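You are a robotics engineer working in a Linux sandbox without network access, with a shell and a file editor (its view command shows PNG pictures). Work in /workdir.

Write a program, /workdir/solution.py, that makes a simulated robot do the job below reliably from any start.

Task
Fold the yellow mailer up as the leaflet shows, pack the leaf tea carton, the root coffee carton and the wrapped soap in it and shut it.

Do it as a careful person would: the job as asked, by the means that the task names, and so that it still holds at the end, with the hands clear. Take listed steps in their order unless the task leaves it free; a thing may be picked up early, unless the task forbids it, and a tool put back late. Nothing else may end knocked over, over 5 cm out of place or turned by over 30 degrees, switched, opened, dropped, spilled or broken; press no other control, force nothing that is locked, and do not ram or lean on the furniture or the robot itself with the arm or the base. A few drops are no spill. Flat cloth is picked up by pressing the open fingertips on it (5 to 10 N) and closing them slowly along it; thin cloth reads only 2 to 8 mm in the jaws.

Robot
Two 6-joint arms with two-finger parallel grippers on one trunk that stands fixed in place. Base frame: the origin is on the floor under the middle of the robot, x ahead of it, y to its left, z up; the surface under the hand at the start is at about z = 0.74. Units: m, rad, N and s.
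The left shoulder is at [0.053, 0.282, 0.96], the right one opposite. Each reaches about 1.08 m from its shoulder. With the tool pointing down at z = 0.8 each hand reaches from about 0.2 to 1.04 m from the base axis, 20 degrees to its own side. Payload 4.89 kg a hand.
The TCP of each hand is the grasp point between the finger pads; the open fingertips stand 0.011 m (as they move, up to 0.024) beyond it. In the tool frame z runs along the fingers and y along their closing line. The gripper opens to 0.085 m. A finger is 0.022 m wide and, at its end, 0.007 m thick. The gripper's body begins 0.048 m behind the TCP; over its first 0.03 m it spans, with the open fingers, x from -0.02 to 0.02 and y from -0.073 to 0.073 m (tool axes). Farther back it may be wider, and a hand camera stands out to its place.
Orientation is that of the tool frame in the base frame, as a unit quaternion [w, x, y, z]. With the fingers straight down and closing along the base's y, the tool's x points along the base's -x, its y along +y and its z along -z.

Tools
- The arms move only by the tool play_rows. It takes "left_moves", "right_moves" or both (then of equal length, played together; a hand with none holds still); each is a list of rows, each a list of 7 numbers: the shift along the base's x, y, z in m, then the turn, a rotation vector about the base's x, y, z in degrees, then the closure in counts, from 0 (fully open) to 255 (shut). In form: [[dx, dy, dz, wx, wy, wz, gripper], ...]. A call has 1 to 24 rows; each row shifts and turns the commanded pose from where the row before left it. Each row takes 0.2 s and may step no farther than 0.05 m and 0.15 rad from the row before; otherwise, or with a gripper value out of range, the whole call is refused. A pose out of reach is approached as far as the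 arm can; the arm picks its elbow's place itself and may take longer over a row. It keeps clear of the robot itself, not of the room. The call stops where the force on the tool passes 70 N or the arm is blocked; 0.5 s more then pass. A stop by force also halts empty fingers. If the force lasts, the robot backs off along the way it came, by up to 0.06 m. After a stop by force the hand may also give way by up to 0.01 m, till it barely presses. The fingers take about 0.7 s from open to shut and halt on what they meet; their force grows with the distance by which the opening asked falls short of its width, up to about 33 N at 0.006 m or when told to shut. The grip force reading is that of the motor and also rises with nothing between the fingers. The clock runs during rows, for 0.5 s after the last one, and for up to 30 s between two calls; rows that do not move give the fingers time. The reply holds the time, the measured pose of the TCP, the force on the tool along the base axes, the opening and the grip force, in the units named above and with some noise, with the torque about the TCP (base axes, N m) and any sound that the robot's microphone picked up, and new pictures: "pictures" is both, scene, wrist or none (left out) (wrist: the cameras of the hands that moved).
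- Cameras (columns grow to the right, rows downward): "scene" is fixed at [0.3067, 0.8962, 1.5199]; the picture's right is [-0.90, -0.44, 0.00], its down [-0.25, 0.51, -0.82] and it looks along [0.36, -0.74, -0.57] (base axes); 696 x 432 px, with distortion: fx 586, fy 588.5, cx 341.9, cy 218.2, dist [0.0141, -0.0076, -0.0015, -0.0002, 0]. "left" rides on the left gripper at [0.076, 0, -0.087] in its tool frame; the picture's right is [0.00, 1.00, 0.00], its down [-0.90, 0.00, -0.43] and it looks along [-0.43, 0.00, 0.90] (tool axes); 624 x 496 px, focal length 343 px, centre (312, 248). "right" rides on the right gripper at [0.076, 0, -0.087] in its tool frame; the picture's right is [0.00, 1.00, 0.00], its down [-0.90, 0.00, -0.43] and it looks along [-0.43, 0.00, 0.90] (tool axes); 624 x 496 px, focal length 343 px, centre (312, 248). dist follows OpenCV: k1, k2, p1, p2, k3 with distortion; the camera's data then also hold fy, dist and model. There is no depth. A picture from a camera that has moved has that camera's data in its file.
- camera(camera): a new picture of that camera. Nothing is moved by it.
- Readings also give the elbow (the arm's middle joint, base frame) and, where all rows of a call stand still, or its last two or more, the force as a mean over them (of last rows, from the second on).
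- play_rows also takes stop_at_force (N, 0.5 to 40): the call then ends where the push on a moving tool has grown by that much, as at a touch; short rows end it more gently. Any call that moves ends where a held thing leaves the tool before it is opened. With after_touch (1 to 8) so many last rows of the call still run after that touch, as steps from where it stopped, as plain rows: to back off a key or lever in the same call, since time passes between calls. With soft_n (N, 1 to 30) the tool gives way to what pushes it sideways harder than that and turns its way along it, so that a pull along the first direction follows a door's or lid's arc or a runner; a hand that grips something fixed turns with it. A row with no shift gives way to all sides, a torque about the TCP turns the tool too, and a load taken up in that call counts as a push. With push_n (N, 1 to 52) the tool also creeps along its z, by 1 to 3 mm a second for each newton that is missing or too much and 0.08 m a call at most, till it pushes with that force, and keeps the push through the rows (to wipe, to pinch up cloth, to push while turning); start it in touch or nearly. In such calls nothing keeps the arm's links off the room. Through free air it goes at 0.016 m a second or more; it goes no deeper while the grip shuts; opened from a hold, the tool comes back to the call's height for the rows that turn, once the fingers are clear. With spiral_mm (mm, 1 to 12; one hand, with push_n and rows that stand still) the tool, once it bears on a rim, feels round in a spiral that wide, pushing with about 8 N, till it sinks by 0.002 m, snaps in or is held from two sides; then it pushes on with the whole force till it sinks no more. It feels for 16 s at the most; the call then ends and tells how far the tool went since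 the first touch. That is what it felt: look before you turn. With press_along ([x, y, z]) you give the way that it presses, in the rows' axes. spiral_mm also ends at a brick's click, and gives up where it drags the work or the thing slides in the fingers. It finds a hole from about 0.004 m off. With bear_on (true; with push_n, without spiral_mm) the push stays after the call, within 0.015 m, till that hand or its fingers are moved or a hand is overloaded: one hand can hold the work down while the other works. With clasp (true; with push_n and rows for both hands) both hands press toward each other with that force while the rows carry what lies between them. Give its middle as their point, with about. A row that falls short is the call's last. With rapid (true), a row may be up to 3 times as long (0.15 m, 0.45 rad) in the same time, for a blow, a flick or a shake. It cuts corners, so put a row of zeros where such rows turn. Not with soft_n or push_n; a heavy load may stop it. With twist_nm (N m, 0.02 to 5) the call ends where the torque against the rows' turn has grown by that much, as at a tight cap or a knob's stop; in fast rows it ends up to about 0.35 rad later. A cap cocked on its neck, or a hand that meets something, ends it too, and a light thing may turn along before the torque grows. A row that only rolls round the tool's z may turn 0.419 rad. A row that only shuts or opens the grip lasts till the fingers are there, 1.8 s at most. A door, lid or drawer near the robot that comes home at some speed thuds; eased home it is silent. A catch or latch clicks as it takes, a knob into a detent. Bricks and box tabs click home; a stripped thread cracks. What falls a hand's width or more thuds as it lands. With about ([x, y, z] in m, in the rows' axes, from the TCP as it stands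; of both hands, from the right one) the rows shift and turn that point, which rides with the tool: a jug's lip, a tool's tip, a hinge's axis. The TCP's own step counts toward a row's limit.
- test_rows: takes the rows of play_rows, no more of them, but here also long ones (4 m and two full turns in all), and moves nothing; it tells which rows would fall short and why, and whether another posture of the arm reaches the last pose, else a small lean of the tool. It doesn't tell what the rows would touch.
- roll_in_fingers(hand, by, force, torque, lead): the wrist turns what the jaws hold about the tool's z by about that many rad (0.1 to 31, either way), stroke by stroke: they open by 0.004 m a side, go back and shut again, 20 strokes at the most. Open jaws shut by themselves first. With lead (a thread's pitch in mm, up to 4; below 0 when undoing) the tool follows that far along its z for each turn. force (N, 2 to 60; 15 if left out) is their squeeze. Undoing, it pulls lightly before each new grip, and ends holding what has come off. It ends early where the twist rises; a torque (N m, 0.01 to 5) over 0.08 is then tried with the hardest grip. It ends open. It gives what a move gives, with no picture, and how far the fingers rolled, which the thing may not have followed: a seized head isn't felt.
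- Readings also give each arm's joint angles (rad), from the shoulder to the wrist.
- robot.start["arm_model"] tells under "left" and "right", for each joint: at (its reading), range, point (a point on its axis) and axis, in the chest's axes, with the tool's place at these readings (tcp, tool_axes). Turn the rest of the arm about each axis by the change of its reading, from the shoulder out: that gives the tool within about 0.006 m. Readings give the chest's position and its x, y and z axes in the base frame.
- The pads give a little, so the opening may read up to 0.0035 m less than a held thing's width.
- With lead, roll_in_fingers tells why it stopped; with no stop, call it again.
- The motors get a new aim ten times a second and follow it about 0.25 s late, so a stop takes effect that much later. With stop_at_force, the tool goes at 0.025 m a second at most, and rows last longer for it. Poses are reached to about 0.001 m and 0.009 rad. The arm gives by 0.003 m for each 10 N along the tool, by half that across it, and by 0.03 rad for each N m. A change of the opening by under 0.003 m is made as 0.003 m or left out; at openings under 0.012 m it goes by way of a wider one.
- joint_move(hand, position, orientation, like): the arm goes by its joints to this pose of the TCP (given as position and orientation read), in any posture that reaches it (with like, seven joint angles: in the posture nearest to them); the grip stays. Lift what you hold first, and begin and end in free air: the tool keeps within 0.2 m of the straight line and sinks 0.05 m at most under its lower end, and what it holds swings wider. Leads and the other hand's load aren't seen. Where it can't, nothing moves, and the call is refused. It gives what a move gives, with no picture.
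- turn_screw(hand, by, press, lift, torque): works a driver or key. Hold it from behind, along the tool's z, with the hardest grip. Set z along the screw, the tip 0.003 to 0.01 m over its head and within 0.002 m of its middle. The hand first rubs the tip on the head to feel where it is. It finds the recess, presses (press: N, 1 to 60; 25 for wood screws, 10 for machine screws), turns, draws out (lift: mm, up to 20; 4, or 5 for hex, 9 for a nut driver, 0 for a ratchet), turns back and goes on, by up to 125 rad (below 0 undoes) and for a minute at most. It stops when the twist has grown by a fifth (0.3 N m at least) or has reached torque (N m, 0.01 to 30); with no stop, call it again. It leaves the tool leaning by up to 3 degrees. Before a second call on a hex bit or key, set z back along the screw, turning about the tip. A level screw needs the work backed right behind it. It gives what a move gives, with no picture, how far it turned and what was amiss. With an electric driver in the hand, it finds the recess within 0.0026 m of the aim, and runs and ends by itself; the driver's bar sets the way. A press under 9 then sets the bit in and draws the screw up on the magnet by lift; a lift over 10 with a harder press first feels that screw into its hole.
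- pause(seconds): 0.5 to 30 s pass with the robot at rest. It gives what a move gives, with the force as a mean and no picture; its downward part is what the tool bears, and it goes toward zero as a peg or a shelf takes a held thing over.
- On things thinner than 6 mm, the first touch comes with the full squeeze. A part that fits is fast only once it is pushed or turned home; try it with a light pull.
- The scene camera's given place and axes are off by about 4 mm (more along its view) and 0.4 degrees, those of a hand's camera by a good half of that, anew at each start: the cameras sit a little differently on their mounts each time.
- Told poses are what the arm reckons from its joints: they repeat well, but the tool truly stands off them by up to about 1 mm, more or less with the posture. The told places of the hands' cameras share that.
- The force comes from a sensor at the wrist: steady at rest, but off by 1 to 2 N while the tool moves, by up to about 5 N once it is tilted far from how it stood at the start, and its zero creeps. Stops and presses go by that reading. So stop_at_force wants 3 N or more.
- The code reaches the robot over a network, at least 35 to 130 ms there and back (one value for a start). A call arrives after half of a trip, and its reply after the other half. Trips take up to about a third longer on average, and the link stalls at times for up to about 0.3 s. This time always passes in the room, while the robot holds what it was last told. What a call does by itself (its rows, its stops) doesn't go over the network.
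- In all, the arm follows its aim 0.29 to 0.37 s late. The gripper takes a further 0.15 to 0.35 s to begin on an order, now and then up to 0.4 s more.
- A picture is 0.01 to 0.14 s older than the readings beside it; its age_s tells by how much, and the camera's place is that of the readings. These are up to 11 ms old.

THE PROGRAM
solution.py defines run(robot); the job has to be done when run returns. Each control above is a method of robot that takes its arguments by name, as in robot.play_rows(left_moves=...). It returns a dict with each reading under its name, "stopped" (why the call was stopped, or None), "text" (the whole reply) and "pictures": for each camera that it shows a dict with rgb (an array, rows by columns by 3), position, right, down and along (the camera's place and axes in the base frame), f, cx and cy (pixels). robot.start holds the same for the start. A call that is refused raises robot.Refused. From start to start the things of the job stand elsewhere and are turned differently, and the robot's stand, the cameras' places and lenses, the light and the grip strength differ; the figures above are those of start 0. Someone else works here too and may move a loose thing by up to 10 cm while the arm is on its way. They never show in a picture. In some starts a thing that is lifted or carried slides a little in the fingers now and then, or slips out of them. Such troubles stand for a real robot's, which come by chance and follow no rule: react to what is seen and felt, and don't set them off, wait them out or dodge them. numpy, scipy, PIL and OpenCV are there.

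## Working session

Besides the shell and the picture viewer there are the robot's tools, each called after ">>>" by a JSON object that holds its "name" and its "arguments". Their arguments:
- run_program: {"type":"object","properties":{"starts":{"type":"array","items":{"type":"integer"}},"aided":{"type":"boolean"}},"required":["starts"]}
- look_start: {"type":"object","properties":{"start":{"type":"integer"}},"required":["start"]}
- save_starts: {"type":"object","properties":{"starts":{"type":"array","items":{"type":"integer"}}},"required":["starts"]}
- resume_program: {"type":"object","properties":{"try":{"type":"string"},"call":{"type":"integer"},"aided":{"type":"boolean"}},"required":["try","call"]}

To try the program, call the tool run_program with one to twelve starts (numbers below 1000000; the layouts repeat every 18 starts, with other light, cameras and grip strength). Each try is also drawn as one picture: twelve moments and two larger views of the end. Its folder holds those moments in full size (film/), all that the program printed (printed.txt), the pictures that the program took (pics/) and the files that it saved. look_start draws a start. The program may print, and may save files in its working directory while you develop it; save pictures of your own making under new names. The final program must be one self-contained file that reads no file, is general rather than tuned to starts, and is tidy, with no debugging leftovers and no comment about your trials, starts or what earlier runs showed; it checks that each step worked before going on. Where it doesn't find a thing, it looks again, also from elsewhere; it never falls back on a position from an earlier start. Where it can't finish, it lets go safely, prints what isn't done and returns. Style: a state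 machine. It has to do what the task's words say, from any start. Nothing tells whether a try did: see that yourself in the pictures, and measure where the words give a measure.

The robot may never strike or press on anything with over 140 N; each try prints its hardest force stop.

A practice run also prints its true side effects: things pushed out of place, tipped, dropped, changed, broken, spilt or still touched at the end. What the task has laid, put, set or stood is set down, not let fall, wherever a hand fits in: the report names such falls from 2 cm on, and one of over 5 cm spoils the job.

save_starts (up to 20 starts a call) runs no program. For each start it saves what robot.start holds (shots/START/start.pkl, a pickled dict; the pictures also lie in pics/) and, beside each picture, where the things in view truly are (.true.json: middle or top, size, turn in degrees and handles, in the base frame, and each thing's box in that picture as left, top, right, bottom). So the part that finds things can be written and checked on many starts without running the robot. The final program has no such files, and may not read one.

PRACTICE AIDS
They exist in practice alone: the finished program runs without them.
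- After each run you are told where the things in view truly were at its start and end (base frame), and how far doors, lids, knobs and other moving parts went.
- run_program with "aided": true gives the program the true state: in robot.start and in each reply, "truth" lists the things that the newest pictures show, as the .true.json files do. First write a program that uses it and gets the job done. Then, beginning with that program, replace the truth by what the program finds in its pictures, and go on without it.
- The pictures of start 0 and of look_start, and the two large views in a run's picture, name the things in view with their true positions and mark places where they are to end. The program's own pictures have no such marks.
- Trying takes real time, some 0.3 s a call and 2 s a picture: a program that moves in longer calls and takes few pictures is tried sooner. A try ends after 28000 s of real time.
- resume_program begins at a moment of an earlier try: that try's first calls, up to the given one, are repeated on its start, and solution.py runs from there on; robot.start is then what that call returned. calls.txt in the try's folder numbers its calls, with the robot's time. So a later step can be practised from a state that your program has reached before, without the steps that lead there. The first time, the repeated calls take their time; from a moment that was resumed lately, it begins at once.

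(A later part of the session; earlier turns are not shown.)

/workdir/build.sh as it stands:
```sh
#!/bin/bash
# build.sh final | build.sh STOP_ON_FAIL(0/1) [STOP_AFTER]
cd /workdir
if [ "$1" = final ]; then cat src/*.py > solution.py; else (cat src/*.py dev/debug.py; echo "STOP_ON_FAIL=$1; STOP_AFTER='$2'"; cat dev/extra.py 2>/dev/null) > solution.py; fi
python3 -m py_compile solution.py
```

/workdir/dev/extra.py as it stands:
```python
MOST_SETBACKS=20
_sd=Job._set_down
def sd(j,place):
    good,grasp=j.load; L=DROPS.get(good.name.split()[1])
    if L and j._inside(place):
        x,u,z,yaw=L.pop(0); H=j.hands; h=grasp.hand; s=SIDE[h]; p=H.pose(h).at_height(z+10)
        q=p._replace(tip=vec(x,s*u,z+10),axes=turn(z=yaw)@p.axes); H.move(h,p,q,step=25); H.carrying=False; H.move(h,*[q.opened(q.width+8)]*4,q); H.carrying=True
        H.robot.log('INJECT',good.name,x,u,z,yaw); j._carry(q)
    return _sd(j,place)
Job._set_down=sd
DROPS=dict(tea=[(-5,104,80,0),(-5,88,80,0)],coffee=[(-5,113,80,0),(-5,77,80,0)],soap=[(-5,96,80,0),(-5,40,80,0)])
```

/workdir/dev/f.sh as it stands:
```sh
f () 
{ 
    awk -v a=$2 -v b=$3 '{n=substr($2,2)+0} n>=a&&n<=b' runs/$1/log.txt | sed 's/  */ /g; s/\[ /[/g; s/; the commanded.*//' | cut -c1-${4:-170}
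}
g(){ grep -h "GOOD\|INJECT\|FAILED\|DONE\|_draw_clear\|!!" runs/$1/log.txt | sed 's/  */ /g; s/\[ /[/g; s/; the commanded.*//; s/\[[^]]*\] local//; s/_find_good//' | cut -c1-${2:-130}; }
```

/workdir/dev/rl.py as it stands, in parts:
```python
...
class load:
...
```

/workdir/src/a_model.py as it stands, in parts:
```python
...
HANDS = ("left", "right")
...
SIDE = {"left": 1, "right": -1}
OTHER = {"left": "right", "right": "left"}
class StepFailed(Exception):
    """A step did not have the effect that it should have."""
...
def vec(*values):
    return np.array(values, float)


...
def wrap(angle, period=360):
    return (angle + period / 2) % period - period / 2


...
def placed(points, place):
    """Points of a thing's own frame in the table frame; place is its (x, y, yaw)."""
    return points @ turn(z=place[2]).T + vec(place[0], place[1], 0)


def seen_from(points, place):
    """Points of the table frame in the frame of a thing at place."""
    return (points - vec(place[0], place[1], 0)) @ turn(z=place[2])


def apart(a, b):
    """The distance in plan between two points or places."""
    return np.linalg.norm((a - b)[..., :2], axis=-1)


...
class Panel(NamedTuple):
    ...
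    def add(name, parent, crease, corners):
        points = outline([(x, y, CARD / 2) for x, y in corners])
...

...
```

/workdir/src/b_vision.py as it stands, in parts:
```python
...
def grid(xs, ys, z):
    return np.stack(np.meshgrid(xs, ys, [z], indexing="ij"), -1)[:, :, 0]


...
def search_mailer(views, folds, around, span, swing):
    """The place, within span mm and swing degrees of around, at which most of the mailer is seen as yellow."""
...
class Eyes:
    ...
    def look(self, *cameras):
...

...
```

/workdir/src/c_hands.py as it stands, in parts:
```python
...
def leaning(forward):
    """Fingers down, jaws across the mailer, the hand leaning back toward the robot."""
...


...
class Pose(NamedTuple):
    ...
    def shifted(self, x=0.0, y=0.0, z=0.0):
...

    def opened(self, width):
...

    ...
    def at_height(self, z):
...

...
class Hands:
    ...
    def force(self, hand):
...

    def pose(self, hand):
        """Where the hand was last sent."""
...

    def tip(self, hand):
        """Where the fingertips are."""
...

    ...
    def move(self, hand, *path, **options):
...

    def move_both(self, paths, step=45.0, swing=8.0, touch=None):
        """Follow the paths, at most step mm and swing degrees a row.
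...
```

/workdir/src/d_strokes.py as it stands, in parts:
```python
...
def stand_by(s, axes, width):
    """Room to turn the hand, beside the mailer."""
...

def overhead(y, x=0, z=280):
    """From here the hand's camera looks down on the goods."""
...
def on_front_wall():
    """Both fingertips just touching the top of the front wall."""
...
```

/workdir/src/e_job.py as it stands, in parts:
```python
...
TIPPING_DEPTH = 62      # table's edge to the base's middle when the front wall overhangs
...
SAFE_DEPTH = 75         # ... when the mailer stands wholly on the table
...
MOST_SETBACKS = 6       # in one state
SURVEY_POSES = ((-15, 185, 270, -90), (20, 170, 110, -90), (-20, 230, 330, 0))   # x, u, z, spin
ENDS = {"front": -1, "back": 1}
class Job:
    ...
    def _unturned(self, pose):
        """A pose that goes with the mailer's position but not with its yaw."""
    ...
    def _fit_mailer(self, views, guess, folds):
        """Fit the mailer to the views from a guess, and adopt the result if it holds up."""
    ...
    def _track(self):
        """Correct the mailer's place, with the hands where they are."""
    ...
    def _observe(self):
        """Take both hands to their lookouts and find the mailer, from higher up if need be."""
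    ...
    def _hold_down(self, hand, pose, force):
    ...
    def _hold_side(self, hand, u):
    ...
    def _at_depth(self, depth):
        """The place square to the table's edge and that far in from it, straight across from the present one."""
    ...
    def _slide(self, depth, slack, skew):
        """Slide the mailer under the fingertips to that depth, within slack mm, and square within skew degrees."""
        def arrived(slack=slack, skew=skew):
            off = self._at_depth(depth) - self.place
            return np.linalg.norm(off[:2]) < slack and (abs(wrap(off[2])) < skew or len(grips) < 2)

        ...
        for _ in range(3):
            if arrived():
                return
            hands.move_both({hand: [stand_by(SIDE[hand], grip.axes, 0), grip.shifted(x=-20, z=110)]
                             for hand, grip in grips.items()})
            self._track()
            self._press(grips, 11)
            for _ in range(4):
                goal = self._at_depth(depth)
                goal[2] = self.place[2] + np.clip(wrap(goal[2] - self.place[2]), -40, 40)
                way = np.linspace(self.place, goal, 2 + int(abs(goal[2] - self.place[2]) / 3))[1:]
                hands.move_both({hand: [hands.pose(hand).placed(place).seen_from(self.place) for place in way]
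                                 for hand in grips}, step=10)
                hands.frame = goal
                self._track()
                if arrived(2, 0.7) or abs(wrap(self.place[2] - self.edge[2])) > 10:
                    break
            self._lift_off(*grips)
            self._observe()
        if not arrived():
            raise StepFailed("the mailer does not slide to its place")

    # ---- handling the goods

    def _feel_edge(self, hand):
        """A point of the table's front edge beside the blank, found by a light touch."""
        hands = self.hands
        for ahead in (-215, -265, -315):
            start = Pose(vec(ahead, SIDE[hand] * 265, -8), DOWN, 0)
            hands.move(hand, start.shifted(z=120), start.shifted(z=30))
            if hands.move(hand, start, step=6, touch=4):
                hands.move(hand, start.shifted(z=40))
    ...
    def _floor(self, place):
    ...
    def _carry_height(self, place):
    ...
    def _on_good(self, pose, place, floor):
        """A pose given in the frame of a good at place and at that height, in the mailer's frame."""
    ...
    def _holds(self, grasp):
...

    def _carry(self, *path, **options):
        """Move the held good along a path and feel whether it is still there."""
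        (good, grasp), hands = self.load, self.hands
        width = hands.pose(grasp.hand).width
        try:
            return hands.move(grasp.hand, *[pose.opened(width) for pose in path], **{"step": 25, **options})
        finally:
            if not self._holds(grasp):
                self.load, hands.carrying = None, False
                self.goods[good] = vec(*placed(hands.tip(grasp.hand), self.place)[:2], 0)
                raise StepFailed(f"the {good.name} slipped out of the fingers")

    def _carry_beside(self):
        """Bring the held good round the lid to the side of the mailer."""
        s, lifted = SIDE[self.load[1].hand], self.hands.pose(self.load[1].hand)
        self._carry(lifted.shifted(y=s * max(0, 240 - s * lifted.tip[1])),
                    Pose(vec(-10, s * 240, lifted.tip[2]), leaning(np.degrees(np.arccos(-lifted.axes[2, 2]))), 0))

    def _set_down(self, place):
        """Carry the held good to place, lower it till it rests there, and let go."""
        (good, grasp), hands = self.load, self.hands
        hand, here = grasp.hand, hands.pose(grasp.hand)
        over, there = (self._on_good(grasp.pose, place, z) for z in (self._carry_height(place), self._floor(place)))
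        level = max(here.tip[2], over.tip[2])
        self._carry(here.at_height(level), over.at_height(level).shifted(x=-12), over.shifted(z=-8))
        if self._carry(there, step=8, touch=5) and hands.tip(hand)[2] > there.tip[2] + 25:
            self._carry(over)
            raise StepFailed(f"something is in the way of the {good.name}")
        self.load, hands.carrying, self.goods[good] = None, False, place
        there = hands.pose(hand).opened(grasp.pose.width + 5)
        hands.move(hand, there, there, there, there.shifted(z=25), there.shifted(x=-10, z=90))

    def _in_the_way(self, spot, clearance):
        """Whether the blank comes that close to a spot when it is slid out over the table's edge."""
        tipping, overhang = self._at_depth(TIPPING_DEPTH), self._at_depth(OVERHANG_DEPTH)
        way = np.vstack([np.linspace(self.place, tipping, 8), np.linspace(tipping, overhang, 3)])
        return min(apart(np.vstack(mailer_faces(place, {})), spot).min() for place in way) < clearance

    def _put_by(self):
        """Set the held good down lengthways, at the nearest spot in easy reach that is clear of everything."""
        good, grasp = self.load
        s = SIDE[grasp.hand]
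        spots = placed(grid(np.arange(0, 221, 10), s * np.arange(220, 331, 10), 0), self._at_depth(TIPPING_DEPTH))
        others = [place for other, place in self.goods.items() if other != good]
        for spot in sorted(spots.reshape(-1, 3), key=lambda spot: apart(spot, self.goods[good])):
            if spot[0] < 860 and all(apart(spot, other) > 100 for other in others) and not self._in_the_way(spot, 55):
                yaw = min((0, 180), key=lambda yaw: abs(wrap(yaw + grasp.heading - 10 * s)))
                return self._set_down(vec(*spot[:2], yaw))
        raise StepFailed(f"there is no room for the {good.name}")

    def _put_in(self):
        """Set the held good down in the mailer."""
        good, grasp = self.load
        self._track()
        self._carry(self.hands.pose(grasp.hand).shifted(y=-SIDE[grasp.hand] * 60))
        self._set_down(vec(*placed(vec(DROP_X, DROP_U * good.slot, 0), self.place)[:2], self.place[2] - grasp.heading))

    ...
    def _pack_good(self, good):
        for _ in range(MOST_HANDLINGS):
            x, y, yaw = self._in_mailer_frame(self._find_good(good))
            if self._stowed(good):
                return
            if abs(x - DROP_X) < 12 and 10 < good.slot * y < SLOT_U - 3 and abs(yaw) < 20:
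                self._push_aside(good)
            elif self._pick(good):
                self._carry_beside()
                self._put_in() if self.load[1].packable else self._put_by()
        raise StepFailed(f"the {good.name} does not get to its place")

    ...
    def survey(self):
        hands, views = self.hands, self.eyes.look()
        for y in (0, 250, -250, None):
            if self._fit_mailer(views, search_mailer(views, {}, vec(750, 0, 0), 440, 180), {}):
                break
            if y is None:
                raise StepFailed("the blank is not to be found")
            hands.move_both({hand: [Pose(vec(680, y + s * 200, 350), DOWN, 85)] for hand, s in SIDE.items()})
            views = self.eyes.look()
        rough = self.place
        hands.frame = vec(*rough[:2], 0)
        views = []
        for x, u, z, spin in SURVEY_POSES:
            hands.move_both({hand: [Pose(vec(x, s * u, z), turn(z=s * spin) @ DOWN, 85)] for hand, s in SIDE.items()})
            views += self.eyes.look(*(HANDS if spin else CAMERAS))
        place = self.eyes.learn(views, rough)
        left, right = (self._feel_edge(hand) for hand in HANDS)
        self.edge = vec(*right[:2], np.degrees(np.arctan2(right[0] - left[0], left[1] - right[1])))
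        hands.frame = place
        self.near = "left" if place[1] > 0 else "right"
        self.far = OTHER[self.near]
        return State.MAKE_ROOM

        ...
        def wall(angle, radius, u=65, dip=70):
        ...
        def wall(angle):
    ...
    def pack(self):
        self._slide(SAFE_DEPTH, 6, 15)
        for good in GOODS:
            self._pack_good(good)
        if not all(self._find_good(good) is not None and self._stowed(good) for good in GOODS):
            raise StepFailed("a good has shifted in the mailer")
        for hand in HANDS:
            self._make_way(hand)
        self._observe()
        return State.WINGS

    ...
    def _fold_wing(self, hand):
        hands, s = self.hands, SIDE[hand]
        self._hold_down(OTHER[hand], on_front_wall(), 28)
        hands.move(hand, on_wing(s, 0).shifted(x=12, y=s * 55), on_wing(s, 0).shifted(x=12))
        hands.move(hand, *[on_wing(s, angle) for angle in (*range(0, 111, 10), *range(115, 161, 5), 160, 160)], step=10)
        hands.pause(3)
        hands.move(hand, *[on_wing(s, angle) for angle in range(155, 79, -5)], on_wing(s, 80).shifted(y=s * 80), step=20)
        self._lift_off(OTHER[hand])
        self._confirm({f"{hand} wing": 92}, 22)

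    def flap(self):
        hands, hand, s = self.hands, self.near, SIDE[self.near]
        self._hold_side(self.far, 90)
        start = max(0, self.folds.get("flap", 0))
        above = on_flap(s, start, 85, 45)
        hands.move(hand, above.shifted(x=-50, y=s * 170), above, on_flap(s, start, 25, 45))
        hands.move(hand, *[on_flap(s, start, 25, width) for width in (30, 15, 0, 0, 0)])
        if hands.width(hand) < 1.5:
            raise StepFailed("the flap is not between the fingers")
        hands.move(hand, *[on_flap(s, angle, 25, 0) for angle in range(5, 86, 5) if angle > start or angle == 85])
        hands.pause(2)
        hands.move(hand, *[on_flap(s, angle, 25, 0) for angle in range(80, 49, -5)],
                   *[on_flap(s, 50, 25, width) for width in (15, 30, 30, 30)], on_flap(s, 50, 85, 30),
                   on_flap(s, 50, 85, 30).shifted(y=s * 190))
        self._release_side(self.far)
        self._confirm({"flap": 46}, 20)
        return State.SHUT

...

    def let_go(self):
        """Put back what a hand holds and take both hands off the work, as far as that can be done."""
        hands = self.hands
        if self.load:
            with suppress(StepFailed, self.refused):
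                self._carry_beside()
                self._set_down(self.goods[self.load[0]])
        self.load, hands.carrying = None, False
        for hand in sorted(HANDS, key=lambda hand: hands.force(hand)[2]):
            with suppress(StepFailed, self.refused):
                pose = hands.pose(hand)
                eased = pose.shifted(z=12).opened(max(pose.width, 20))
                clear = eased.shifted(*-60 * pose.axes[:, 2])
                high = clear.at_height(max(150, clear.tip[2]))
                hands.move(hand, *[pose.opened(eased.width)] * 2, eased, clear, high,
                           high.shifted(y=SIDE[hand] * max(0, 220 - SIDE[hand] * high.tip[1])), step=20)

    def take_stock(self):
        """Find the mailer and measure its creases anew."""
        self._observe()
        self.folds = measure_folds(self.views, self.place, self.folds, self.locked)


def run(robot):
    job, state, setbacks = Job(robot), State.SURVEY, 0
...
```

View /workdir/runs/042_start25/film.png

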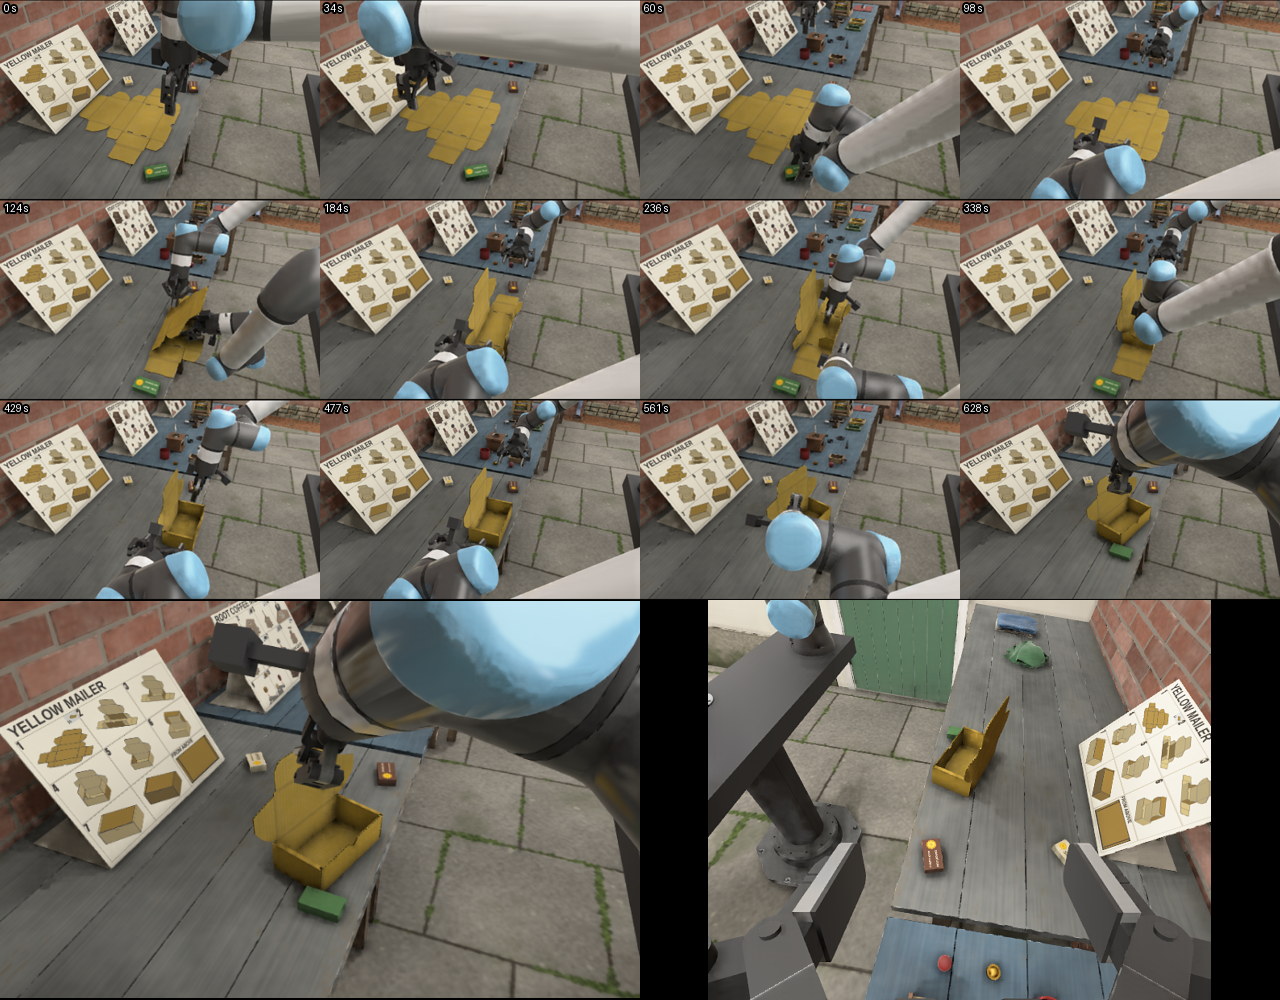

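```bash
cd /workdir && cat > dev/moved.py <<'E'
# jumps of things between sightings, per run
import glob,pickle,sys,numpy as np,re
for d in sorted(sum([glob.glob(f'/workdir/runs/{int(a):03d}_start*') for a in sys.argv[1:]],[])):
    try: M=pickle.load(open(d+'/data.pkl','rb'))['meta']
    except Exception: continue
    last={}; out=[]; seen=set()
    for i,m in enumerate(M):
        for t in m.get('truth') or []:
            n=t['name']
            if n in('leaf tea carton','root coffee carton','wrapped soap','yellow mailer') and n not in seen:
                c=np.array(t['centre'])*1000
                if n in last and np.linalg.norm(c-last[n])>4:
                    out.append(f"{n.split()[1]}@pic{i}:{np.linalg.norm(c-last[n]):.0f}"); seen.add(n)
                last[n]=c
    print(d.split('/')[-1],len(M),*out)
E
python3 dev/moved.py 33 34 35 36 37 38 39 40 41; grep -il "someone\|was moved" runs/*/*.txt | head
```

```text
033_start18 79 mailer@pic19:40
033_start20 26 soap@pic15:85
034_start18 139 mailer@pic19:36 tea@pic96:103 coffee@pic102:127 soap@pic108:230
034_start20 107 soap@pic15:194 mailer@pic22:50 tea@pic90:165 coffee@pic96:204
035_start19 136 mailer@pic19:36
035_start21 124 mailer@pic19:101
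035_start22 169 mailer@pic19:49 tea@pic114:214 coffee@pic120:85 soap@pic126:174
035_start23 160 mailer@pic19:88 tea@pic117:123 coffee@pic123:268 soap@pic129:161
035_start24 9
035_start25 72 tea@pic17:60 mailer@pic24:110
035_start29 178 tea@pic15:27 soap@pic18:32 mailer@pic25:50 coffee@pic132:250
035_start30 157 mailer@pic19:77 tea@pic105:136 coffee@pic111:66 soap@pic117:240
036_start21 0
037_start19 0
038_start19 43
039_start19 34
040_start19 163 mailer@pic19:36 tea@pic108:99 coffee@pic114:60 soap@pic120:136
040_start21 163 mailer@pic19:101 tea@pic108:139 coffee@pic114:100 soap@pic120:220
040_start23 160 mailer@pic19:87 tea@pic105:127 coffee@pic111:266 soap@pic117:158
040_start24 115 mailer@pic19:52
040_start25 136 tea@pic17:59 mailer@pic24:110
040_start29 198 tea@pic15:28 soap@pic18:33 mailer@pic25:48 coffee@pic132:254
041_start24 170 mailer@pic21:53 tea@pic110:130 coffee@pic117:232 soap@pic124:97
041_start25 175 tea@pic19:60 mailer@pic26:110 coffee@pic122:64 soap@pic129:310
041_start26 20
041_start31 181 tea@pic16:62 mailer@pic23:77 coffee@pic128:72 soap@pic135:228
```

```bash
cd /workdir && cat dev/ed.py && cp -r src tmp/src_042 && python3 - <<'E'
import re
p='src/e_job.py'; s=open(p).read()
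def sub(a,b):
    global s
    assert s.count(a)==1,(s.count(a),a); s=s.replace(a,b)
def between(a,b,new):
    global s
    i=s.index(a); j=s.index(b,i); s=s[:i]+new+s[j:]
between('    def _carry(self, *path','    def _carry_beside','''    def _carry(self, *path, step=25, touch=None):
        """Move the held good along a path and feel whether it is still there."""
        (good, grasp), hands = self.load, self.hands
        width = hands.pose(grasp.hand).width
        try:
            touched = hands.move(grasp.hand, *[pose.opened(width) for pose in path], step=step, touch=touch)
            if self._holds(grasp):
                return touched
        except StepFailed:
            if self._holds(grasp):
                raise
        self.load, hands.carrying = None, False
        self.goods[good] = vec(*placed(hands.tip(grasp.hand), self.place)[:2], 0)
        raise StepFailed(f"the {good.name} slipped out of the fingers")

''')
between('    def _set_down(self, place):','    def _in_the_way','''    def _lower(self, pose):
        """Lower the held good to pose, or till it rests on something: a touch counts once it is felt again."""
        for _ in range(5):
            height = self.hands.tip(self.load[1].hand)[2]
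            if not self._carry(pose, step=8, touch=5) or self.hands.tip(self.load[1].hand)[2] > height - 4:
                return

    def _release(self):
        (good, grasp), hands = self.load, self.hands
        self.load, hands.carrying = None, False
        there = hands.pose(grasp.hand).opened(grasp.pose.width + 5)
        hands.move(grasp.hand, there, there, there, there.shifted(z=25), there.shifted(x=-10, z=90))

    def _set_down(self, place):
        """Carry the held good to place, lower it till it rests there, and let go."""
        (good, grasp), hands = self.load, self.hands
        here = hands.pose(grasp.hand)
        over, there = (self._on_good(grasp.pose, place, z) for z in (self._carry_height(place), self._floor(place)))
        level = max(here.tip[2], over.tip[2])
        self._carry(here.at_height(level), over.at_height(level).shifted(x=-12), over.shifted(z=-8))
        self._lower(there)
        if hands.tip(grasp.hand)[2] > there.tip[2] + 25:
            self._carry(over)
            raise StepFailed(f"something is in the way of the {good.name}")
        self.goods[good] = place
        self._release()

''')
open(p,'w').write(s)
E
. dev/f.sh; grep -h "_carry" runs/04[01]_start*/log.txt | grep -v "w0\.\|w1\." | sed 's/  */ /g; s/\[ /[/g' | awk '{print}' | grep '!!' | cut -c1-220 | head -20
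```

```text
def sub(f,a,b,n=1):
    f=F(f); s=open(f).read(); assert s.count(a)>=1,(f,a); assert n!=1 or s.count(a)==1,(f,a,s.count(a)); open(f,'w').write(s.replace(a,b))
def between(f,a,b,new):
    f=F(f); s=open(f).read(); i=s.index(a); j=s.index(b,i+1) if b else len(s); open(f,'w').write(s[:i]+new+s[j:])
def F(f):
    import glob
    return glob.glob(f'/workdir/src/{f}_*.py')[0] if len(f)==1 else f
495s #307 mv _carry:935 L[7.6 30.2 84.1] F[-0. -0.1 1.3] w39.1 !!stopped in row 11 (left hand): the held thing left the tool; the commanded pose is now the measured one
573s #360 mv _carry:935 R[-7.7 -239.5 43.7] F[0.7 1. -0.6] w37.5 !!stopped in row 4 (right hand): the held thing left the tool; the commanded pose is now the measured one
```

```bash
cd /workdir && python3 - <<'E'
exec(open('dev/ed.py').read())
between('e','    def let_go(self):','    def take_stock','''    def let_go(self):
        """Set down what a hand holds and take both hands off the work, as far as that can be done."""
        hands = self.hands
        with suppress(StepFailed, self.refused):
            if self.load:
                self._carry_beside()
                self._put_by()
        with suppress(StepFailed, self.refused):
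            if self.load:
                self._lower(hands.pose(self.load[1].hand).at_height(10))
                self._release()
        self.load, hands.carrying = None, False
        for hand in sorted(HANDS, key=lambda hand: hands.force(hand)[2]):
            pose = hands.pose(hand)
            with suppress(StepFailed, self.refused):
                if pose.tip[2] < (140 if SIDE[hand] * pose.tip[1] > 200 else 240):
                    opened = pose.opened(max(pose.width, 20))
                    clear = opened.shifted(*(vec(0, 0, 12) - 90 * pose.axes[:, 2]))
                    hands.move(hand, opened, opened, opened.shifted(z=12), clear,
                               clear.at_height(max(180, clear.tip[2])), step=20)
            with suppress(StepFailed, self.refused):
                hands.move(hand, self._unturned(overhead(SIDE[hand] * 260)))

''')
between('e','        hands, views = self.hands, self.eyes.look()\n        for y in (0, 250','        rough = self.place','''        hands, views = self.hands, self.eyes.look()
        for y in (0, 250, -250, None):
            hands.frame = WORK_MIDDLE
            if self._fit_mailer(views, search_mailer(views, {}, WORK_MIDDLE, 440, 180), {}):
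                break
            if y is None:
                raise StepFailed("the blank is not to be found")
            hands.move_both({hand: [overhead(y + s * 200, -70, 350)] for hand, s in SIDE.items()})
            views = self.eyes.look()
''')
sub('e','SURVEY_POSES =','WORK_MIDDLE = vec(750, 0, 0)    # of the part of the table that is in reach\nSURVEY_POSES =')
sub('e','''                self._put_in() if self.load[1].packable else self._put_by()
''','''                if self.load[1].packable:
                    self._put_in()
                else:
                    self._put_by()
''')
E
sed -i 's/^DROPS=.*/DROPS=dict(tea=[(-5,104,80,0),(-5,88,80,0)],coffee=[(-5,113,80,0),(-5,77,80,0)],soap=[(-5,96,80,0),(-5,40,80,0)])/' dev/extra.py; sed -i 's/MOST_SETBACKS=20/MOST_SETBACKS=9/' dev/extra.py; ./build.sh 0 PACK && python3 dev/fake.py 7 2
```

```text
7 571; 2 584; 
```

>>> {"name": "resume_program", "arguments": {"try": "runs/041_start25", "call": 253, "aided": true}}

```text
start 25: the program ran to its end; ended at 1054 s after 493 calls; force stops 0; side effects: none; picture: runs/043_start25/film.png
truly, at the start (base frame, m): yellow mailer middle [0.782, -0.031, 0.741], turned -90.0 degrees; leaf tea carton middle [0.649, 0.2, 0.75], turned -147.0 degrees; yellow mailer inside top [0.786, -0.031, 0.743], turned -90.0 degrees; root coffee carton middle [0.659, -0.32, 0.75], turned -73.0 degrees; wrapped soap middle [0.975, -0.256, 0.749], turned -53.0 degrees; yellow mailer left front ear middle [0.698, 0.087, 0.741], turned to -0.0 degrees (shut 90.0, open 0.0); yellow mailer left inner wall middle [0.781, 0.165, 0.741], turned to 0.0 degrees (shut 90.0, open 0.0); yellow mailer left wall top middle [0.781, 0.132, 0.741], turned to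 0.0 degrees (shut 90.0, open 0.0); crank knob middle [0.722, -0.525, 0.754], turned -90.0 degrees; yellow mailer left outer wall middle [0.781, 0.098, 0.741], turned to -0.0 degrees (shut 90.0, open 0.0); yellow mailer right front ear middle [0.7, -0.15, 0.741], turned to -0.0 degrees (shut 90.0, open 0.0); yellow mailer right inner wall middle [0.783, -0.227, 0.741], turned to 0.0 degrees (shut 90.0, open 0.0); yellow mailer right wall top middle [0.783, -0.194, 0.741], turned to 0.0 degrees (shut 90.0, open 0.0); mill drawer middle [0.703, -0.605, 0.758], turned -90.0 degrees; yellow mailer front wall middle [0.698, -0.032, 0.741], turned to 0.0 degrees (shut 90.0, open 0.0); yellow mailer right outer wall middle [0.783, -0.16, 0.741], turned to -0.0 degrees (shut 90.0, open 0.0)
truly, at the end (base frame, m): yellow mailer middle [0.679, -0.034, 0.741], turned -102.0 degrees; leaf tea carton middle [0.76, 0.197, 0.75], turned -7.0 degrees; yellow mailer inside top [0.683, -0.035, 0.743], turned -102.0 degrees; root coffee carton middle [0.659, -0.32, 0.75], turned -73.0 degrees; wrapped soap middle [0.975, -0.256, 0.749], turned -53.0 degrees; yellow mailer right lid wing middle [0.708, -0.151, 0.855], turned to 9.5 degrees (shut 90.0, open 0.0); yellow mailer left lid wing middle [0.756, 0.062, 0.855], turned to -1.3 degrees (shut 90.0, open 0.0); yellow mailer tuck flap middle [0.734, -0.045, 0.934], turned to -0.1 degrees (shut 90.0, open 0.0); yellow mailer left wall top middle [0.698, 0.059, 0.803], turned to 83.4 degrees (shut 90.0, open 0.0); yellow mailer right wall top middle [0.66, -0.127, 0.803], turned to 83.4 degrees (shut 90.0, open 0.0); yellow mailer left outer wall middle [0.699, 0.063, 0.772], turned to 89.6 degrees (shut 90.0, open 0.0); yellow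 mailer right back ear middle [0.69, -0.133, 0.771], turned to 89.5 degrees (shut 90.0, open 0.0); yellow mailer right outer wall middle [0.66, -0.131, 0.772], turned to 89.6 degrees (shut 90.0, open 0.0); yellow mailer lid middle [0.733, -0.045, 0.855], turned to -0.2 degrees (shut 90.0, open 0.0); yellow mailer right inner wall middle [0.661, -0.124, 0.773], turned to 95.9 degrees (shut 90.0, open 0.0); yellow mailer right front ear middle [0.631, -0.121, 0.771], turned to 89.5 degrees (shut 90.0, open 0.0)
truly, parts that move: yellow mailer left front ear turns from 90 (shut) to 0 (open) degrees: -0 at the start, -0 to 89.5 on the way, 89.5 at the end; yellow mailer left inner wall turns from 90 (shut) to 0 (open) degrees: 0 at the start, 0 to 95.9 on the way, 95.8 at the end; yellow mailer left wall top turns from 90 (shut) to 0 (open) degrees: 0 at the start, 0 to 83.4 on the way, 83.4 at the end; yellow mailer left outer wall turns from 90 (shut) to 0 (open) degrees: -0 at the start, -0 to 89.6 on the way, 89.6 at the end; yellow mailer right front ear turns from 90 (shut) to 0 (open) degrees: -0 at the start, -0 to 89.5 on the way, 89.5 at the end; yellow mailer right inner wall turns from 90 (shut) to 0 (open) degrees: 0 at the start, 0 to 96.1 on the way, 95.9 at the end; yellow mailer right wall top turns from 90 (shut) to 0 (open) degrees: 0 at the start, 0 to 83.4 on the way, 83.4 at the end; yellow mailer front wall turns from 90 (shut) to 0 (open) degrees: 0 at the start, 0 to 89.5 on the way, 89.5 at the end
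restored ['SIDE_WALLS']
Setback while packing the goods: the leaf tea carton slipped out of the fingers.
Setback while packing the goods: the leaf tea carton slipped out of the fingers.
Setback while packing the goods: the mailer does not slide to its place.
Setback while packing the goods: the mailer does not slide to its place.
Setback while packing the goods: the mailer does not slide to its place.
Setback while packing the goods: the mailer does not slide to its place.
Setback while packing the goods: the mailer does not slide to its place.
Setback while packing the goods: the mailer does not slide to its place.
Setback while packing the goods: the mailer does not slide to its place.
Not done: packing the goods; folding the lid's wings; folding the tuck flap; shutting the lid.
```

```bash
cd /workdir && . dev/f.sh && g 043_start25 | head -40; f 043_start25 335 385 170
```

```text
448s #276 GOOD  tea  [-11. 282.8 -0.6] score 1.53 z 0.75 err [1. -1.3 -0.3]
451s #279 GOOD _grip tea  [-11.2 283.6 -0.7] score 1.48 z 0.75 err [0.7 -0.4 -0.3]
464s #289 INJECT leaf tea carton -5 104 80 0
465s #290 FAILED PACK the leaf tea carton slipped out of the fingers
482s #299 GOOD  tea None local None score 1.23 z 0.75 err None
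487s #301 GOOD  tea None local None score 0.67 z 0.75 err None
491s #303 GOOD  tea None local None score 1.07 z 0.75 err None
497s #305 GOOD  tea None local None score 1.11 z 0.75 err None
500s #307 GOOD  tea None local None score 0.66 z 0.75 err None
500s #307 GOOD  tea  [-4.3 136.2 -7.5] score 0.39 z 0.75 err [1.4 -1.9 -1.1]
508s #311 GOOD _grip tea  [-4.6 136.2 -7.5] score 1.03 z 0.75 err [1.1 -1.9 -1.1]
522s #316 mv _carry:1088 L[110.1 222.2 38.2] F[1. 0.9 1.5] w72.8 !!stopped in row 14 (left hand): the held thing left the tool
522s #316 FAILED PACK the leaf tea carton slipped out of the fingers
600s #380 FAILED PACK the mailer does not slide to its place
673s #440 FAILED PACK the mailer does not slide to its place
746s #500 FAILED PACK the mailer does not slide to its place
820s #560 FAILED PACK the mailer does not slide to its place
899s #621 FAILED PACK the mailer does not slide to its place
974s #682 FAILED PACK the mailer does not slide to its place
1047s #744 FAILED PACK the mailer does not slide to its place
548s #335 mv _press:864 R[5.4 -37.3 4.7] F[-0.6 -1.4 7.5] w0.0 g23.0
549s #336 mv _press:864 R[5.4 -37.3 4.7] F[-0.8 -2. 9.6] w0.0 g22.6
552s #337 mv _slide:927 R[-19.1 -53.4 4.9] F[2.1 4.5 10. ] w0.0 g23.1
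552s #340 FIT pack/_slide/_track [685.8 -16.3 -14.2] err [-0.4 -0.3 -0.1] share 0.84 moved [13.8 -1.7 -14.3] back wall=90(89.4) front wall=89(89.4)
555s #341 mv _lift_off:885 R[-39.9 -221.4 150.6] F[0.8 0.6 0.6] w0.0 g26.3
560s #342 mv _observe:831 L[-56.1 222.8 159.8] F[-6. -2.5 1.1] w84.4 R[56.4 -223.5 160.4] F[-1.6 -0.1 3.3] w84.7
560s #345 FIT pack/_slide/_observe [685.4 -16. -14. ] err [0.4 0.3 0.2] share 0.91 moved [-0.4 0.2 0.3] back wall=90(None) front wall=89(None)
565s #346 mv _slide:919 R[-15.3 -37.1 115.1] F[0.3 0.6 0.1] w0.0 g26.5
565s #349 FIT pack/_slide/_track [684.6 -16.5 -14.1] err [-0.4 -0.1 0.2] share 0.92 moved [-0.7 -0.5 -0.1] back wall=90(89.4) front wall=90(89.4)
566s #350 mv _press:856 R[4.6 -37.1 30.8] F[0.9 0.9 -0.1] w0.0 g26.9
568s #351 mv _press:857 R[4.3 -37.1 17.9] F[0.9 0.4 0.2] w0.0 g27.2
569s #352 mv _press:859 R[4.5 -37.1 4.8] F[0.3 0.1 5.6] w0.0 g22.9
570s #353 mv _press:864 R[4.5 -37.1 4.7] F[-0.6 -0.7 9.2] w0.0 g23.1
572s #354 mv _slide:927 R[1.9 -36.9 4.9] F[1.1 3.6 8.2] w0.0 g22.6
572s #357 FIT pack/_slide/_track [682.4 -17.4 -13.6] err [-0.8 -0. -0.1] share 0.84 moved [10.5 -0.9 -13.6] back wall=89(89.4) front wall=88(89.4)
575s #358 mv _lift_off:885 R[-40.6 -220.9 150. ] F[-0.1 1.3 0.5] w0.0 g26.7
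579s #359 mv _observe:831 L[-53.9 222.7 160.1] F[-6.3 -3.1 1.5] w84.4 R[53.7 -224.8 160.3] F[-1.9 -0.7 3.3] w85.1
579s #362 FIT pack/_slide/_observe [683. -17.3 -13.3] err [-0. 0.4 0.3] share 0.92 moved [0.5 0.1 0.3] back wall=90(None) front wall=87(None)
584s #363 mv _slide:919 R[-15.1 -36.8 115.7] F[0.3 0.5 0. ] w0.0 g27.1
584s #366 FIT pack/_slide/_track [682.1 -17.4 -13.6] err [-0.7 0.2 -0.1] share 0.92 moved [-0.9 -0.1 -0.3] back wall=90(89.4) front wall=88(89.4)
586s #367 mv _press:856 R[5.2 -37.4 31.3] F[1. 0.7 0.5] w0.0 g25.8
587s #368 mv _press:857 R[5.1 -37.7 18.4] F[0.6 0.2 0.5] w0.0 g27.1
588s #369 mv _press:859 R[5.4 -37.4 4.8] F[0.7 0.3 3.6] w0.0 g26.8
589s #370 mv _press:864 R[5.4 -37.4 4.6] F[-0.2 -1. 8.9] w0.0 g23.0
590s #371 mv _press:864 R[5.4 -37.4 4.5] F[-0.9 -1.3 11.2] w0.0 g23.3
592s #372 mv _slide:927 R[4.4 -36.7 4.9] F[0.9 3.8 10. ] w0.0 g23.2
592s #375 FIT pack/_slide/_track [681.6 -18.5 -13.4] err [-0.8 -0.2 -0.2] share 0.83 moved [9.6 -1.1 -13.4] back wall=89(89.4) front wall=87(89.4)
595s #376 mv _lift_off:885 R[-39.9 -221.7 150.8] F[1.1 0.8 -0.1] w0.0 g26.7
600s #377 mv _observe:831 L[-53.7 222.4 160.1] F[-6.1 -3.3 1. ] w84.4 R[53. -224.5 160.7] F[-1.3 -0.9 3.8] w84.7
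600s #380 FIT pack/_slide/_observe [682.1 -18.6 -13.1] err [0.1 0.1 0.4] share 0.92 moved [0.5 -0.1 0.3] back wall=90(None) front wall=88(None)
600s #380 FAILED PACK the mailer does not slide to its place
604s #381 mv let_go:1435 L[-59.1 252. 280.3] F[-0.9 0.1 0. ] w84.4
608s #382 mv let_go:1435 R[58.4 -254.8 281.3] F[0.2 1.1 -0.6] w84.7
611s #383 mv _observe:831 L[-52.5 223.4 160.4] F[-6.2 -3.1 1.2] w84.4 R[51.4 -225.3 160.6] F[-0.9 -0.8 3.8] w84.7
```

```bash
cd /workdir && . dev/f.sh && f 043_start25 308 323 170 | grep -v FOLD; f 043_start25 253 275 170 | grep "FIT\|_slide"; grep -h "pack/_slide" runs/04[01]*/log.txt | sed 's/  */ /g; s/\[ /[/g' | cut -c1-140 | grep observe
```

```text
507s #309 mv _grip:1033 L[-4.1 135.2 231.3] F[-3.8 -0.2 1.5] w84.7
508s #310 mv _grip:1034 L[-4.5 135.6 56. ] F[-3.7 -0.7 1.5] w84.7
508s #311 GOOD _grip tea [666.1 111.1 -7.1] local [-4.6 136.2 -7.5] score 1.03 z 0.75 err [1.1 -1.9 -1.1]
511s #312 mv _grip:1038 L[-3.7 135.8 11.3] F[-3.9 -0.5 0.9] w84.7
513s #313 mv _grip:1039 L[-3.7 136.7 12.1] F[-3.6 -1.2 0.1] w74.9 g5.4
514s #314 mv _carry:1088 L[-3.8 136.8 43.8] F[-4.5 -1.6 -0.3] w74.9 g5.2
518s #315 mv _carry:1088 L[-10.1 241.9 44.8] F[-0.8 -1.5 0.6] w74.9 g5.4
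522s #316 mv _carry:1088 L[110.1 222.2 38.2] F[1. 0.9 1.5] w72.8 !!stopped in row 14 (left hand): the held thing left the tool
522s #316 FAILED PACK the leaf tea carton slipped out of the fingers
524s #317 mv let_go:1435 R[-2.1 -259.6 280.2] F[-0.2 0.5 0.3] w85.1
527s #318 mv let_go:1432 L[109.6 168. 180.6] F[1.3 0.8 0.4] w72.8
531s #319 mv let_go:1435 L[2.1 259.4 280.3] F[-0.2 -0.2 0.3] w84.4
534s #320 mv _observe:831 L[1.7 229.6 160.1] F[-6.5 -2.1 1.7] w84.4 R[-1.6 -229.7 159.8] F[-1.4 0. 3.6] w85.1
534s #323 FIT take_stock/_observe [693.8 -14. -2.8] err [-28.4 0.7 27.7] share 0.19 moved [22. 11.1 -3.3] back wall=96(None) front wall=85(89.4)
534s #323 FIT take_stock/_observe/_refind [721.5 -14.6 -30.4] err [-0.6 0. 0.1] share 0.92 moved [-0.3 0.5 -3.3] back wall=89(None) front wall=89(89.4)
429s #254 mv _slide:919 R[-16. -36.8 116.1] F[0.8 0.4 -0.1] w0.0 g26.7
429s #257 FIT pack/_slide/_track [621.1 -27.7 0.7] err [-0. -1. -0.2] share 0.86 moved [-1.2 -1.1 -0.1] back wall=88(88.9) front wall=89(88.9)
436s #262 mv _slide:927 R[53.4 -37.1 4.8] F[-3.5 1.1 9. ] w0.0 g23.0
436s #265 FIT pack/_slide/_track [666.9 -24.8 0.8] err [-0.9 0.2 -0.1] share 0.80 moved [-5. 2.8 0.8] back wall=89(89.5) front wall=89(89.3)
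437s #266 mv _slide:927 R[11.8 -39.8 4.6] F[-3. 1.4 9.1] w0.0 g23.8
437s #269 FIT pack/_slide/_track [670.7 -24.7 0.4] err [-0.5 -0.1 -0.1] share 0.83 moved [-1.3 0.1 0.4] back wall=89(89.5) front wall=89(89.3)
444s #274 FIT pack/_slide/_observe [671.9 -25. 0.4] err [0.2 0. -0.1] share 0.88 moved [1.2 -0.2 -0. ] back wall=89(None) front wall=88(None)
415s #253 FIT pack/_slide/_observe [722.9 11.1 -0.1] err [0.3 0.4 0.1] share 0.90 moved [0.2 -0.3 0.1] back wall=90(None) front wall=89(None
421s #256 FIT pack/_slide/_observe [672.7 -33.1 0.2] err [0.1 -2.1 -0.1] share 0.91 moved [1.1 0.3 0.1] back wall=89(None) front wall=89(Non
426s #253 FIT pack/_slide/_observe [672. -6.6 -0.1] err [1. 0.4 -0.1] share 0.76 moved [0.1 0.1 0.1] back wall=90(None) front wall=89(None)
477s #293 FIT pack/_slide/_observe [672.4 -26.6 0.4] err [0.4 -0.3 0.4] share 0.88 moved [0.7 0. 0.2] back wall=90(None) front wall=89(None)
491s #306 FIT pack/_slide/_observe [723.5 101.6 0.1] err [0.2 -0.8 0.4] share 0.74 moved [1.6 -1.6 0.3] back wall=90(None) front wall=89(Non
424s #263 FIT pack/_slide/_observe [722.8 218.9 0.8] err [0.1 1.3 0.5] share 0.86 moved [0.4 1.1 0.4] back wall=90(None) front wall=90(None)
446s #279 FIT pack/_slide/_observe [672.5 -25. -0. ] err [0.5 0. -0. ] share 0.88 moved [1.2 -0.2 -0. ] back wall=90(None) front wall=89(Non
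446s #291 FIT pack/_slide/_observe [671.9 76.1 0.6] err [-0.4 1.1 0.3] share 0.61 moved [0. 0.2 0.4] back wall=90(None) front wall=89(None)
```

```bash
cd /workdir
python3 - <<'E'
exec(open('dev/ed.py').read())
between('e','        def arrived(slack=slack','        hands = self.hands\n        grips','''        def target():
            place = self._at_depth(depth)
            return place if len(grips) == 2 else vec(*place[:2], self.place[2])    # one fingertip can't turn it

        def arrived(slack=slack, skew=skew):
            return apart(target(), self.place) < slack and abs(wrap(target()[2] - self.place[2])) < skew

''')
sub('e','''                goal = self._at_depth(depth)
''','''                goal = target()
''')
sub('e','abs(wrap(self.place[2] - self.edge[2])) > 10','abs(wrap(target()[2] - self.place[2])) > 10')
sub('e','''    # ---- handling the goods
''','''    def _square_box(self):
        """See to it that the folded box stands square and wholly on the table; it is shoved by a side wall."""
        hands, hand = self.hands, self.near
        grip = Pose(vec(-25, SIDE[hand] * 95, 45), leaning(15), 30)
        above, pinch = grip.shifted(x=-15, z=60), grip.opened(0)
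        for _ in range(4):
            goal = self._at_depth(SAFE_DEPTH)
            goal[2] = self.place[2] + wrap(goal[2] - self.place[2])
            if apart(goal, self.place) < 14 and abs(goal[2] - self.place[2]) < 8:
                return
            hands.move(hand, stand_by(SIDE[hand], grip.axes, grip.width), above)
            self._track()
            hands.move(hand, grip, pinch, pinch, pinch, pinch, step=15)
            way = np.linspace(self.place, goal, 7)[1:]
            hands.move(hand, *[pinch.placed(place).seen_from(self.place) for place in way], step=10, swing=3)
            hands.frame = goal
            hands.move(hand, grip, grip, grip, grip, above, stand_by(SIDE[hand], grip.axes, grip.width))
            self._observe()
        raise StepFailed("the box does not slide to its place")

    # ---- handling the goods
''')
sub('e','        self._slide(SAFE_DEPTH, 6, 15)\n','        self._square_box()\n')
sub('e','''        self._hold_down(OTHER[hand], on_front_wall(), 28)
''','''        self._square_box()
        self._hold_down(OTHER[hand], on_front_wall(), 28)
''')
sub('e','''        self._hold_side(self.far, 90)
''','''        self._square_box()
        self._hold_side(self.far, 90)
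''')
between('e','    def _put_by(self):','    def _put_in','''    def _put_by(self):
        """Set the held good down lengthways, at the nearest spot in easy reach that is clear of everything."""
        good, grasp = self.load
        s = SIDE[grasp.hand]
        facing = -s if self.folds.get("back wall", 0) > 15 else s     # the hand leans over the blank only if that is flat
        yaw = min((0, 180), key=lambda yaw: abs(wrap(yaw + grasp.heading - 10 * facing)))
        spots = placed(grid(np.arange(0, 221, 10), s * np.arange(220, 331, 10), 0), self._at_depth(TIPPING_DEPTH))
        others = [place for other, place in self.goods.items() if other != good]
        for spot in sorted(spots.reshape(-1, 3), key=lambda spot: apart(spot, self.goods[good])):
            if spot[0] < 860 and all(apart(spot, other) > 100 for other in others) and not self._in_the_way(spot, 55):
                return self._set_down(vec(*spot[:2], yaw))
        raise StepFailed(f"there is no room for the {good.name}")

''')
E
./build.sh 0 PACK && python3 dev/fake.py 0 1 2 3 4 5 6 7 8 9 10 11 12 13 14 15 16 17
```

```text
0 558; 1 559; 2 583; 3 554; 4 559; 5 567; 6 563; 7 570; 8 559; 9 562; 10 561; 11 594; 12 555; 13 576; 14 566; 15 563; 16 557; 17 573; 
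```

>>> {"name": "resume_program", "arguments": {"try": "runs/041_start25", "call": 253, "aided": true}}

```text
start 25: the program ran to its end; ended at 2363 s after 943 calls; force stops 0; side effects: gift tea was dropped, not set down; gift coffee was dropped, not set down; leaf tea carton was let fall 6 cm into its place; root coffee carton was let fall 7 cm into its place; picture: runs/044_start25/film.png
truly, at the start (base frame, m): yellow mailer middle [0.782, -0.031, 0.741], turned -90.0 degrees; leaf tea carton middle [0.649, 0.2, 0.75], turned -147.0 degrees; yellow mailer inside top [0.786, -0.031, 0.743], turned -90.0 degrees; root coffee carton middle [0.659, -0.32, 0.75], turned -73.0 degrees; wrapped soap middle [0.975, -0.256, 0.749], turned -53.0 degrees; yellow mailer left front ear middle [0.698, 0.087, 0.741], turned to -0.0 degrees (shut 90.0, open 0.0); yellow mailer left inner wall middle [0.781, 0.165, 0.741], turned to 0.0 degrees (shut 90.0, open 0.0); yellow mailer left wall top middle [0.781, 0.132, 0.741], turned to 0.0 degrees (shut 90.0, open 0.0); crank knob middle [0.722, -0.525, 0.754], turned -90.0 degrees; yellow mailer left outer wall middle [0.781, 0.098, 0.741], turned to -0.0 degrees (shut 90.0, open 0.0); yellow mailer right front ear middle [0.7, -0.15, 0.741], turned to -0.0 degrees (shut 90.0, open 0.0); yellow mailer right inner wall middle [0.783, -0.227, 0.741], turned to 0.0 degrees (shut 90.0, open 0.0); yellow mailer right wall top middle [0.783, -0.194, 0.741], turned to 0.0 degrees (shut 90.0, open 0.0); mill drawer middle [0.703, -0.605, 0.758], turned -90.0 degrees; yellow mailer front wall middle [0.698, -0.032, 0.741], turned to 0.0 degrees (shut 90.0, open 0.0); yellow mailer right outer wall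 middle [0.783, -0.16, 0.741], turned to -0.0 degrees (shut 90.0, open 0.0)
truly, at the end (base frame, m): yellow mailer middle [0.671, 0.007, 0.741], turned -89.0 degrees; leaf tea carton middle [0.662, 0.063, 0.753], turned -177.0 degrees; yellow mailer inside top [0.675, 0.008, 0.743], turned -89.0 degrees; root coffee carton middle [0.657, -0.024, 0.753], turned 2.0 degrees; wrapped soap middle [0.975, -0.256, 0.749], turned -53.0 degrees; yellow mailer left lid wing middle [0.725, 0.118, 0.855], turned to -1.0 degrees (shut 90.0, open 0.0); yellow mailer right lid wing middle [0.725, -0.101, 0.855], turned to 9.5 degrees (shut 90.0, open 0.0); yellow mailer tuck flap middle [0.728, 0.009, 0.934], turned to -0.0 degrees (shut 90.0, open 0.0); yellow mailer left wall top middle [0.669, 0.103, 0.803], turned to 83.4 degrees (shut 90.0, open 0.0); yellow mailer right wall top middle [0.673, -0.088, 0.803], turned to 83.2 degrees (shut 90.0, open 0.0); yellow mailer left outer wall middle [0.669, 0.106, 0.772], turned to 89.6 degrees (shut 90.0, open 0.0); yellow mailer right outer wall middle [0.673, -0.091, 0.772], turned to 89.6 degrees (shut 90.0, open 0.0); yellow mailer lid middle [0.727, 0.009, 0.855], turned to -0.7 degrees (shut 90.0, open 0.0); yellow mailer right inner wall middle [0.673, -0.084, 0.773], turned to 96.1 degrees (shut 90.0, open 0.0); yellow mailer right back ear middle [0.704, -0.087, 0.771], turned to 89.5 degrees (shut 90.0, open 0.0); yellow mailer back wall middle [0.725, 0.009, 0.772], turned to 89.5 degrees (shut 90.0, open 0.0)
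truly, parts that move: yellow mailer left front ear turns from 90 (shut) to 0 (open) degrees: -0 at the start, -0 to 89.5 on the way, 89.5 at the end; yellow mailer left inner wall turns from 90 (shut) to 0 (open) degrees: 0 at the start, 0 to 95.9 on the way, 95.9 at the end; yellow mailer left wall top turns from 90 (shut) to 0 (open) degrees: 0 at the start, 0 to 83.4 on the way, 83.4 at the end; yellow mailer left outer wall turns from 90 (shut) to 0 (open) degrees: -0 at the start, -0 to 89.6 on the way, 89.6 at the end; yellow mailer right front ear turns from 90 (shut) to 0 (open) degrees: -0 at the start, -0 to 89.5 on the way, 89.5 at the end; yellow mailer right inner wall turns from 90 (shut) to 0 (open) degrees: 0 at the start, 0 to 97.1 on the way, 96.1 at the end; yellow mailer right wall top turns from 90 (shut) to 0 (open) degrees: 0 at the start, 0 to 83.4 on the way, 83.2 at the end; yellow mailer front wall turns from 90 (shut) to 0 (open) degrees: 0 at the start, 0 to 89.5 on the way, 89.5 at the end
restored ['SIDE_WALLS']
Setback while packing the goods: the leaf tea carton slipped out of the fingers.
Setback while packing the goods: the leaf tea carton slipped out of the fingers.
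Setback while packing the goods: the root coffee carton slipped out of the fingers.
Setback while packing the goods: the root coffee carton slipped out of the fingers.
Setback while packing the goods: the root coffee carton does not get to its place.
Setback while packing the goods: the root coffee carton does not get to its place.
Setback while packing the goods: the root coffee carton does not get to its place.
Setback while packing the goods: the root coffee carton does not get to its place.
Setback while packing the goods: the root coffee carton does not get to its place.
Not done: packing the goods; folding the lid's wings; folding the tuck flap; shutting the lid.
```

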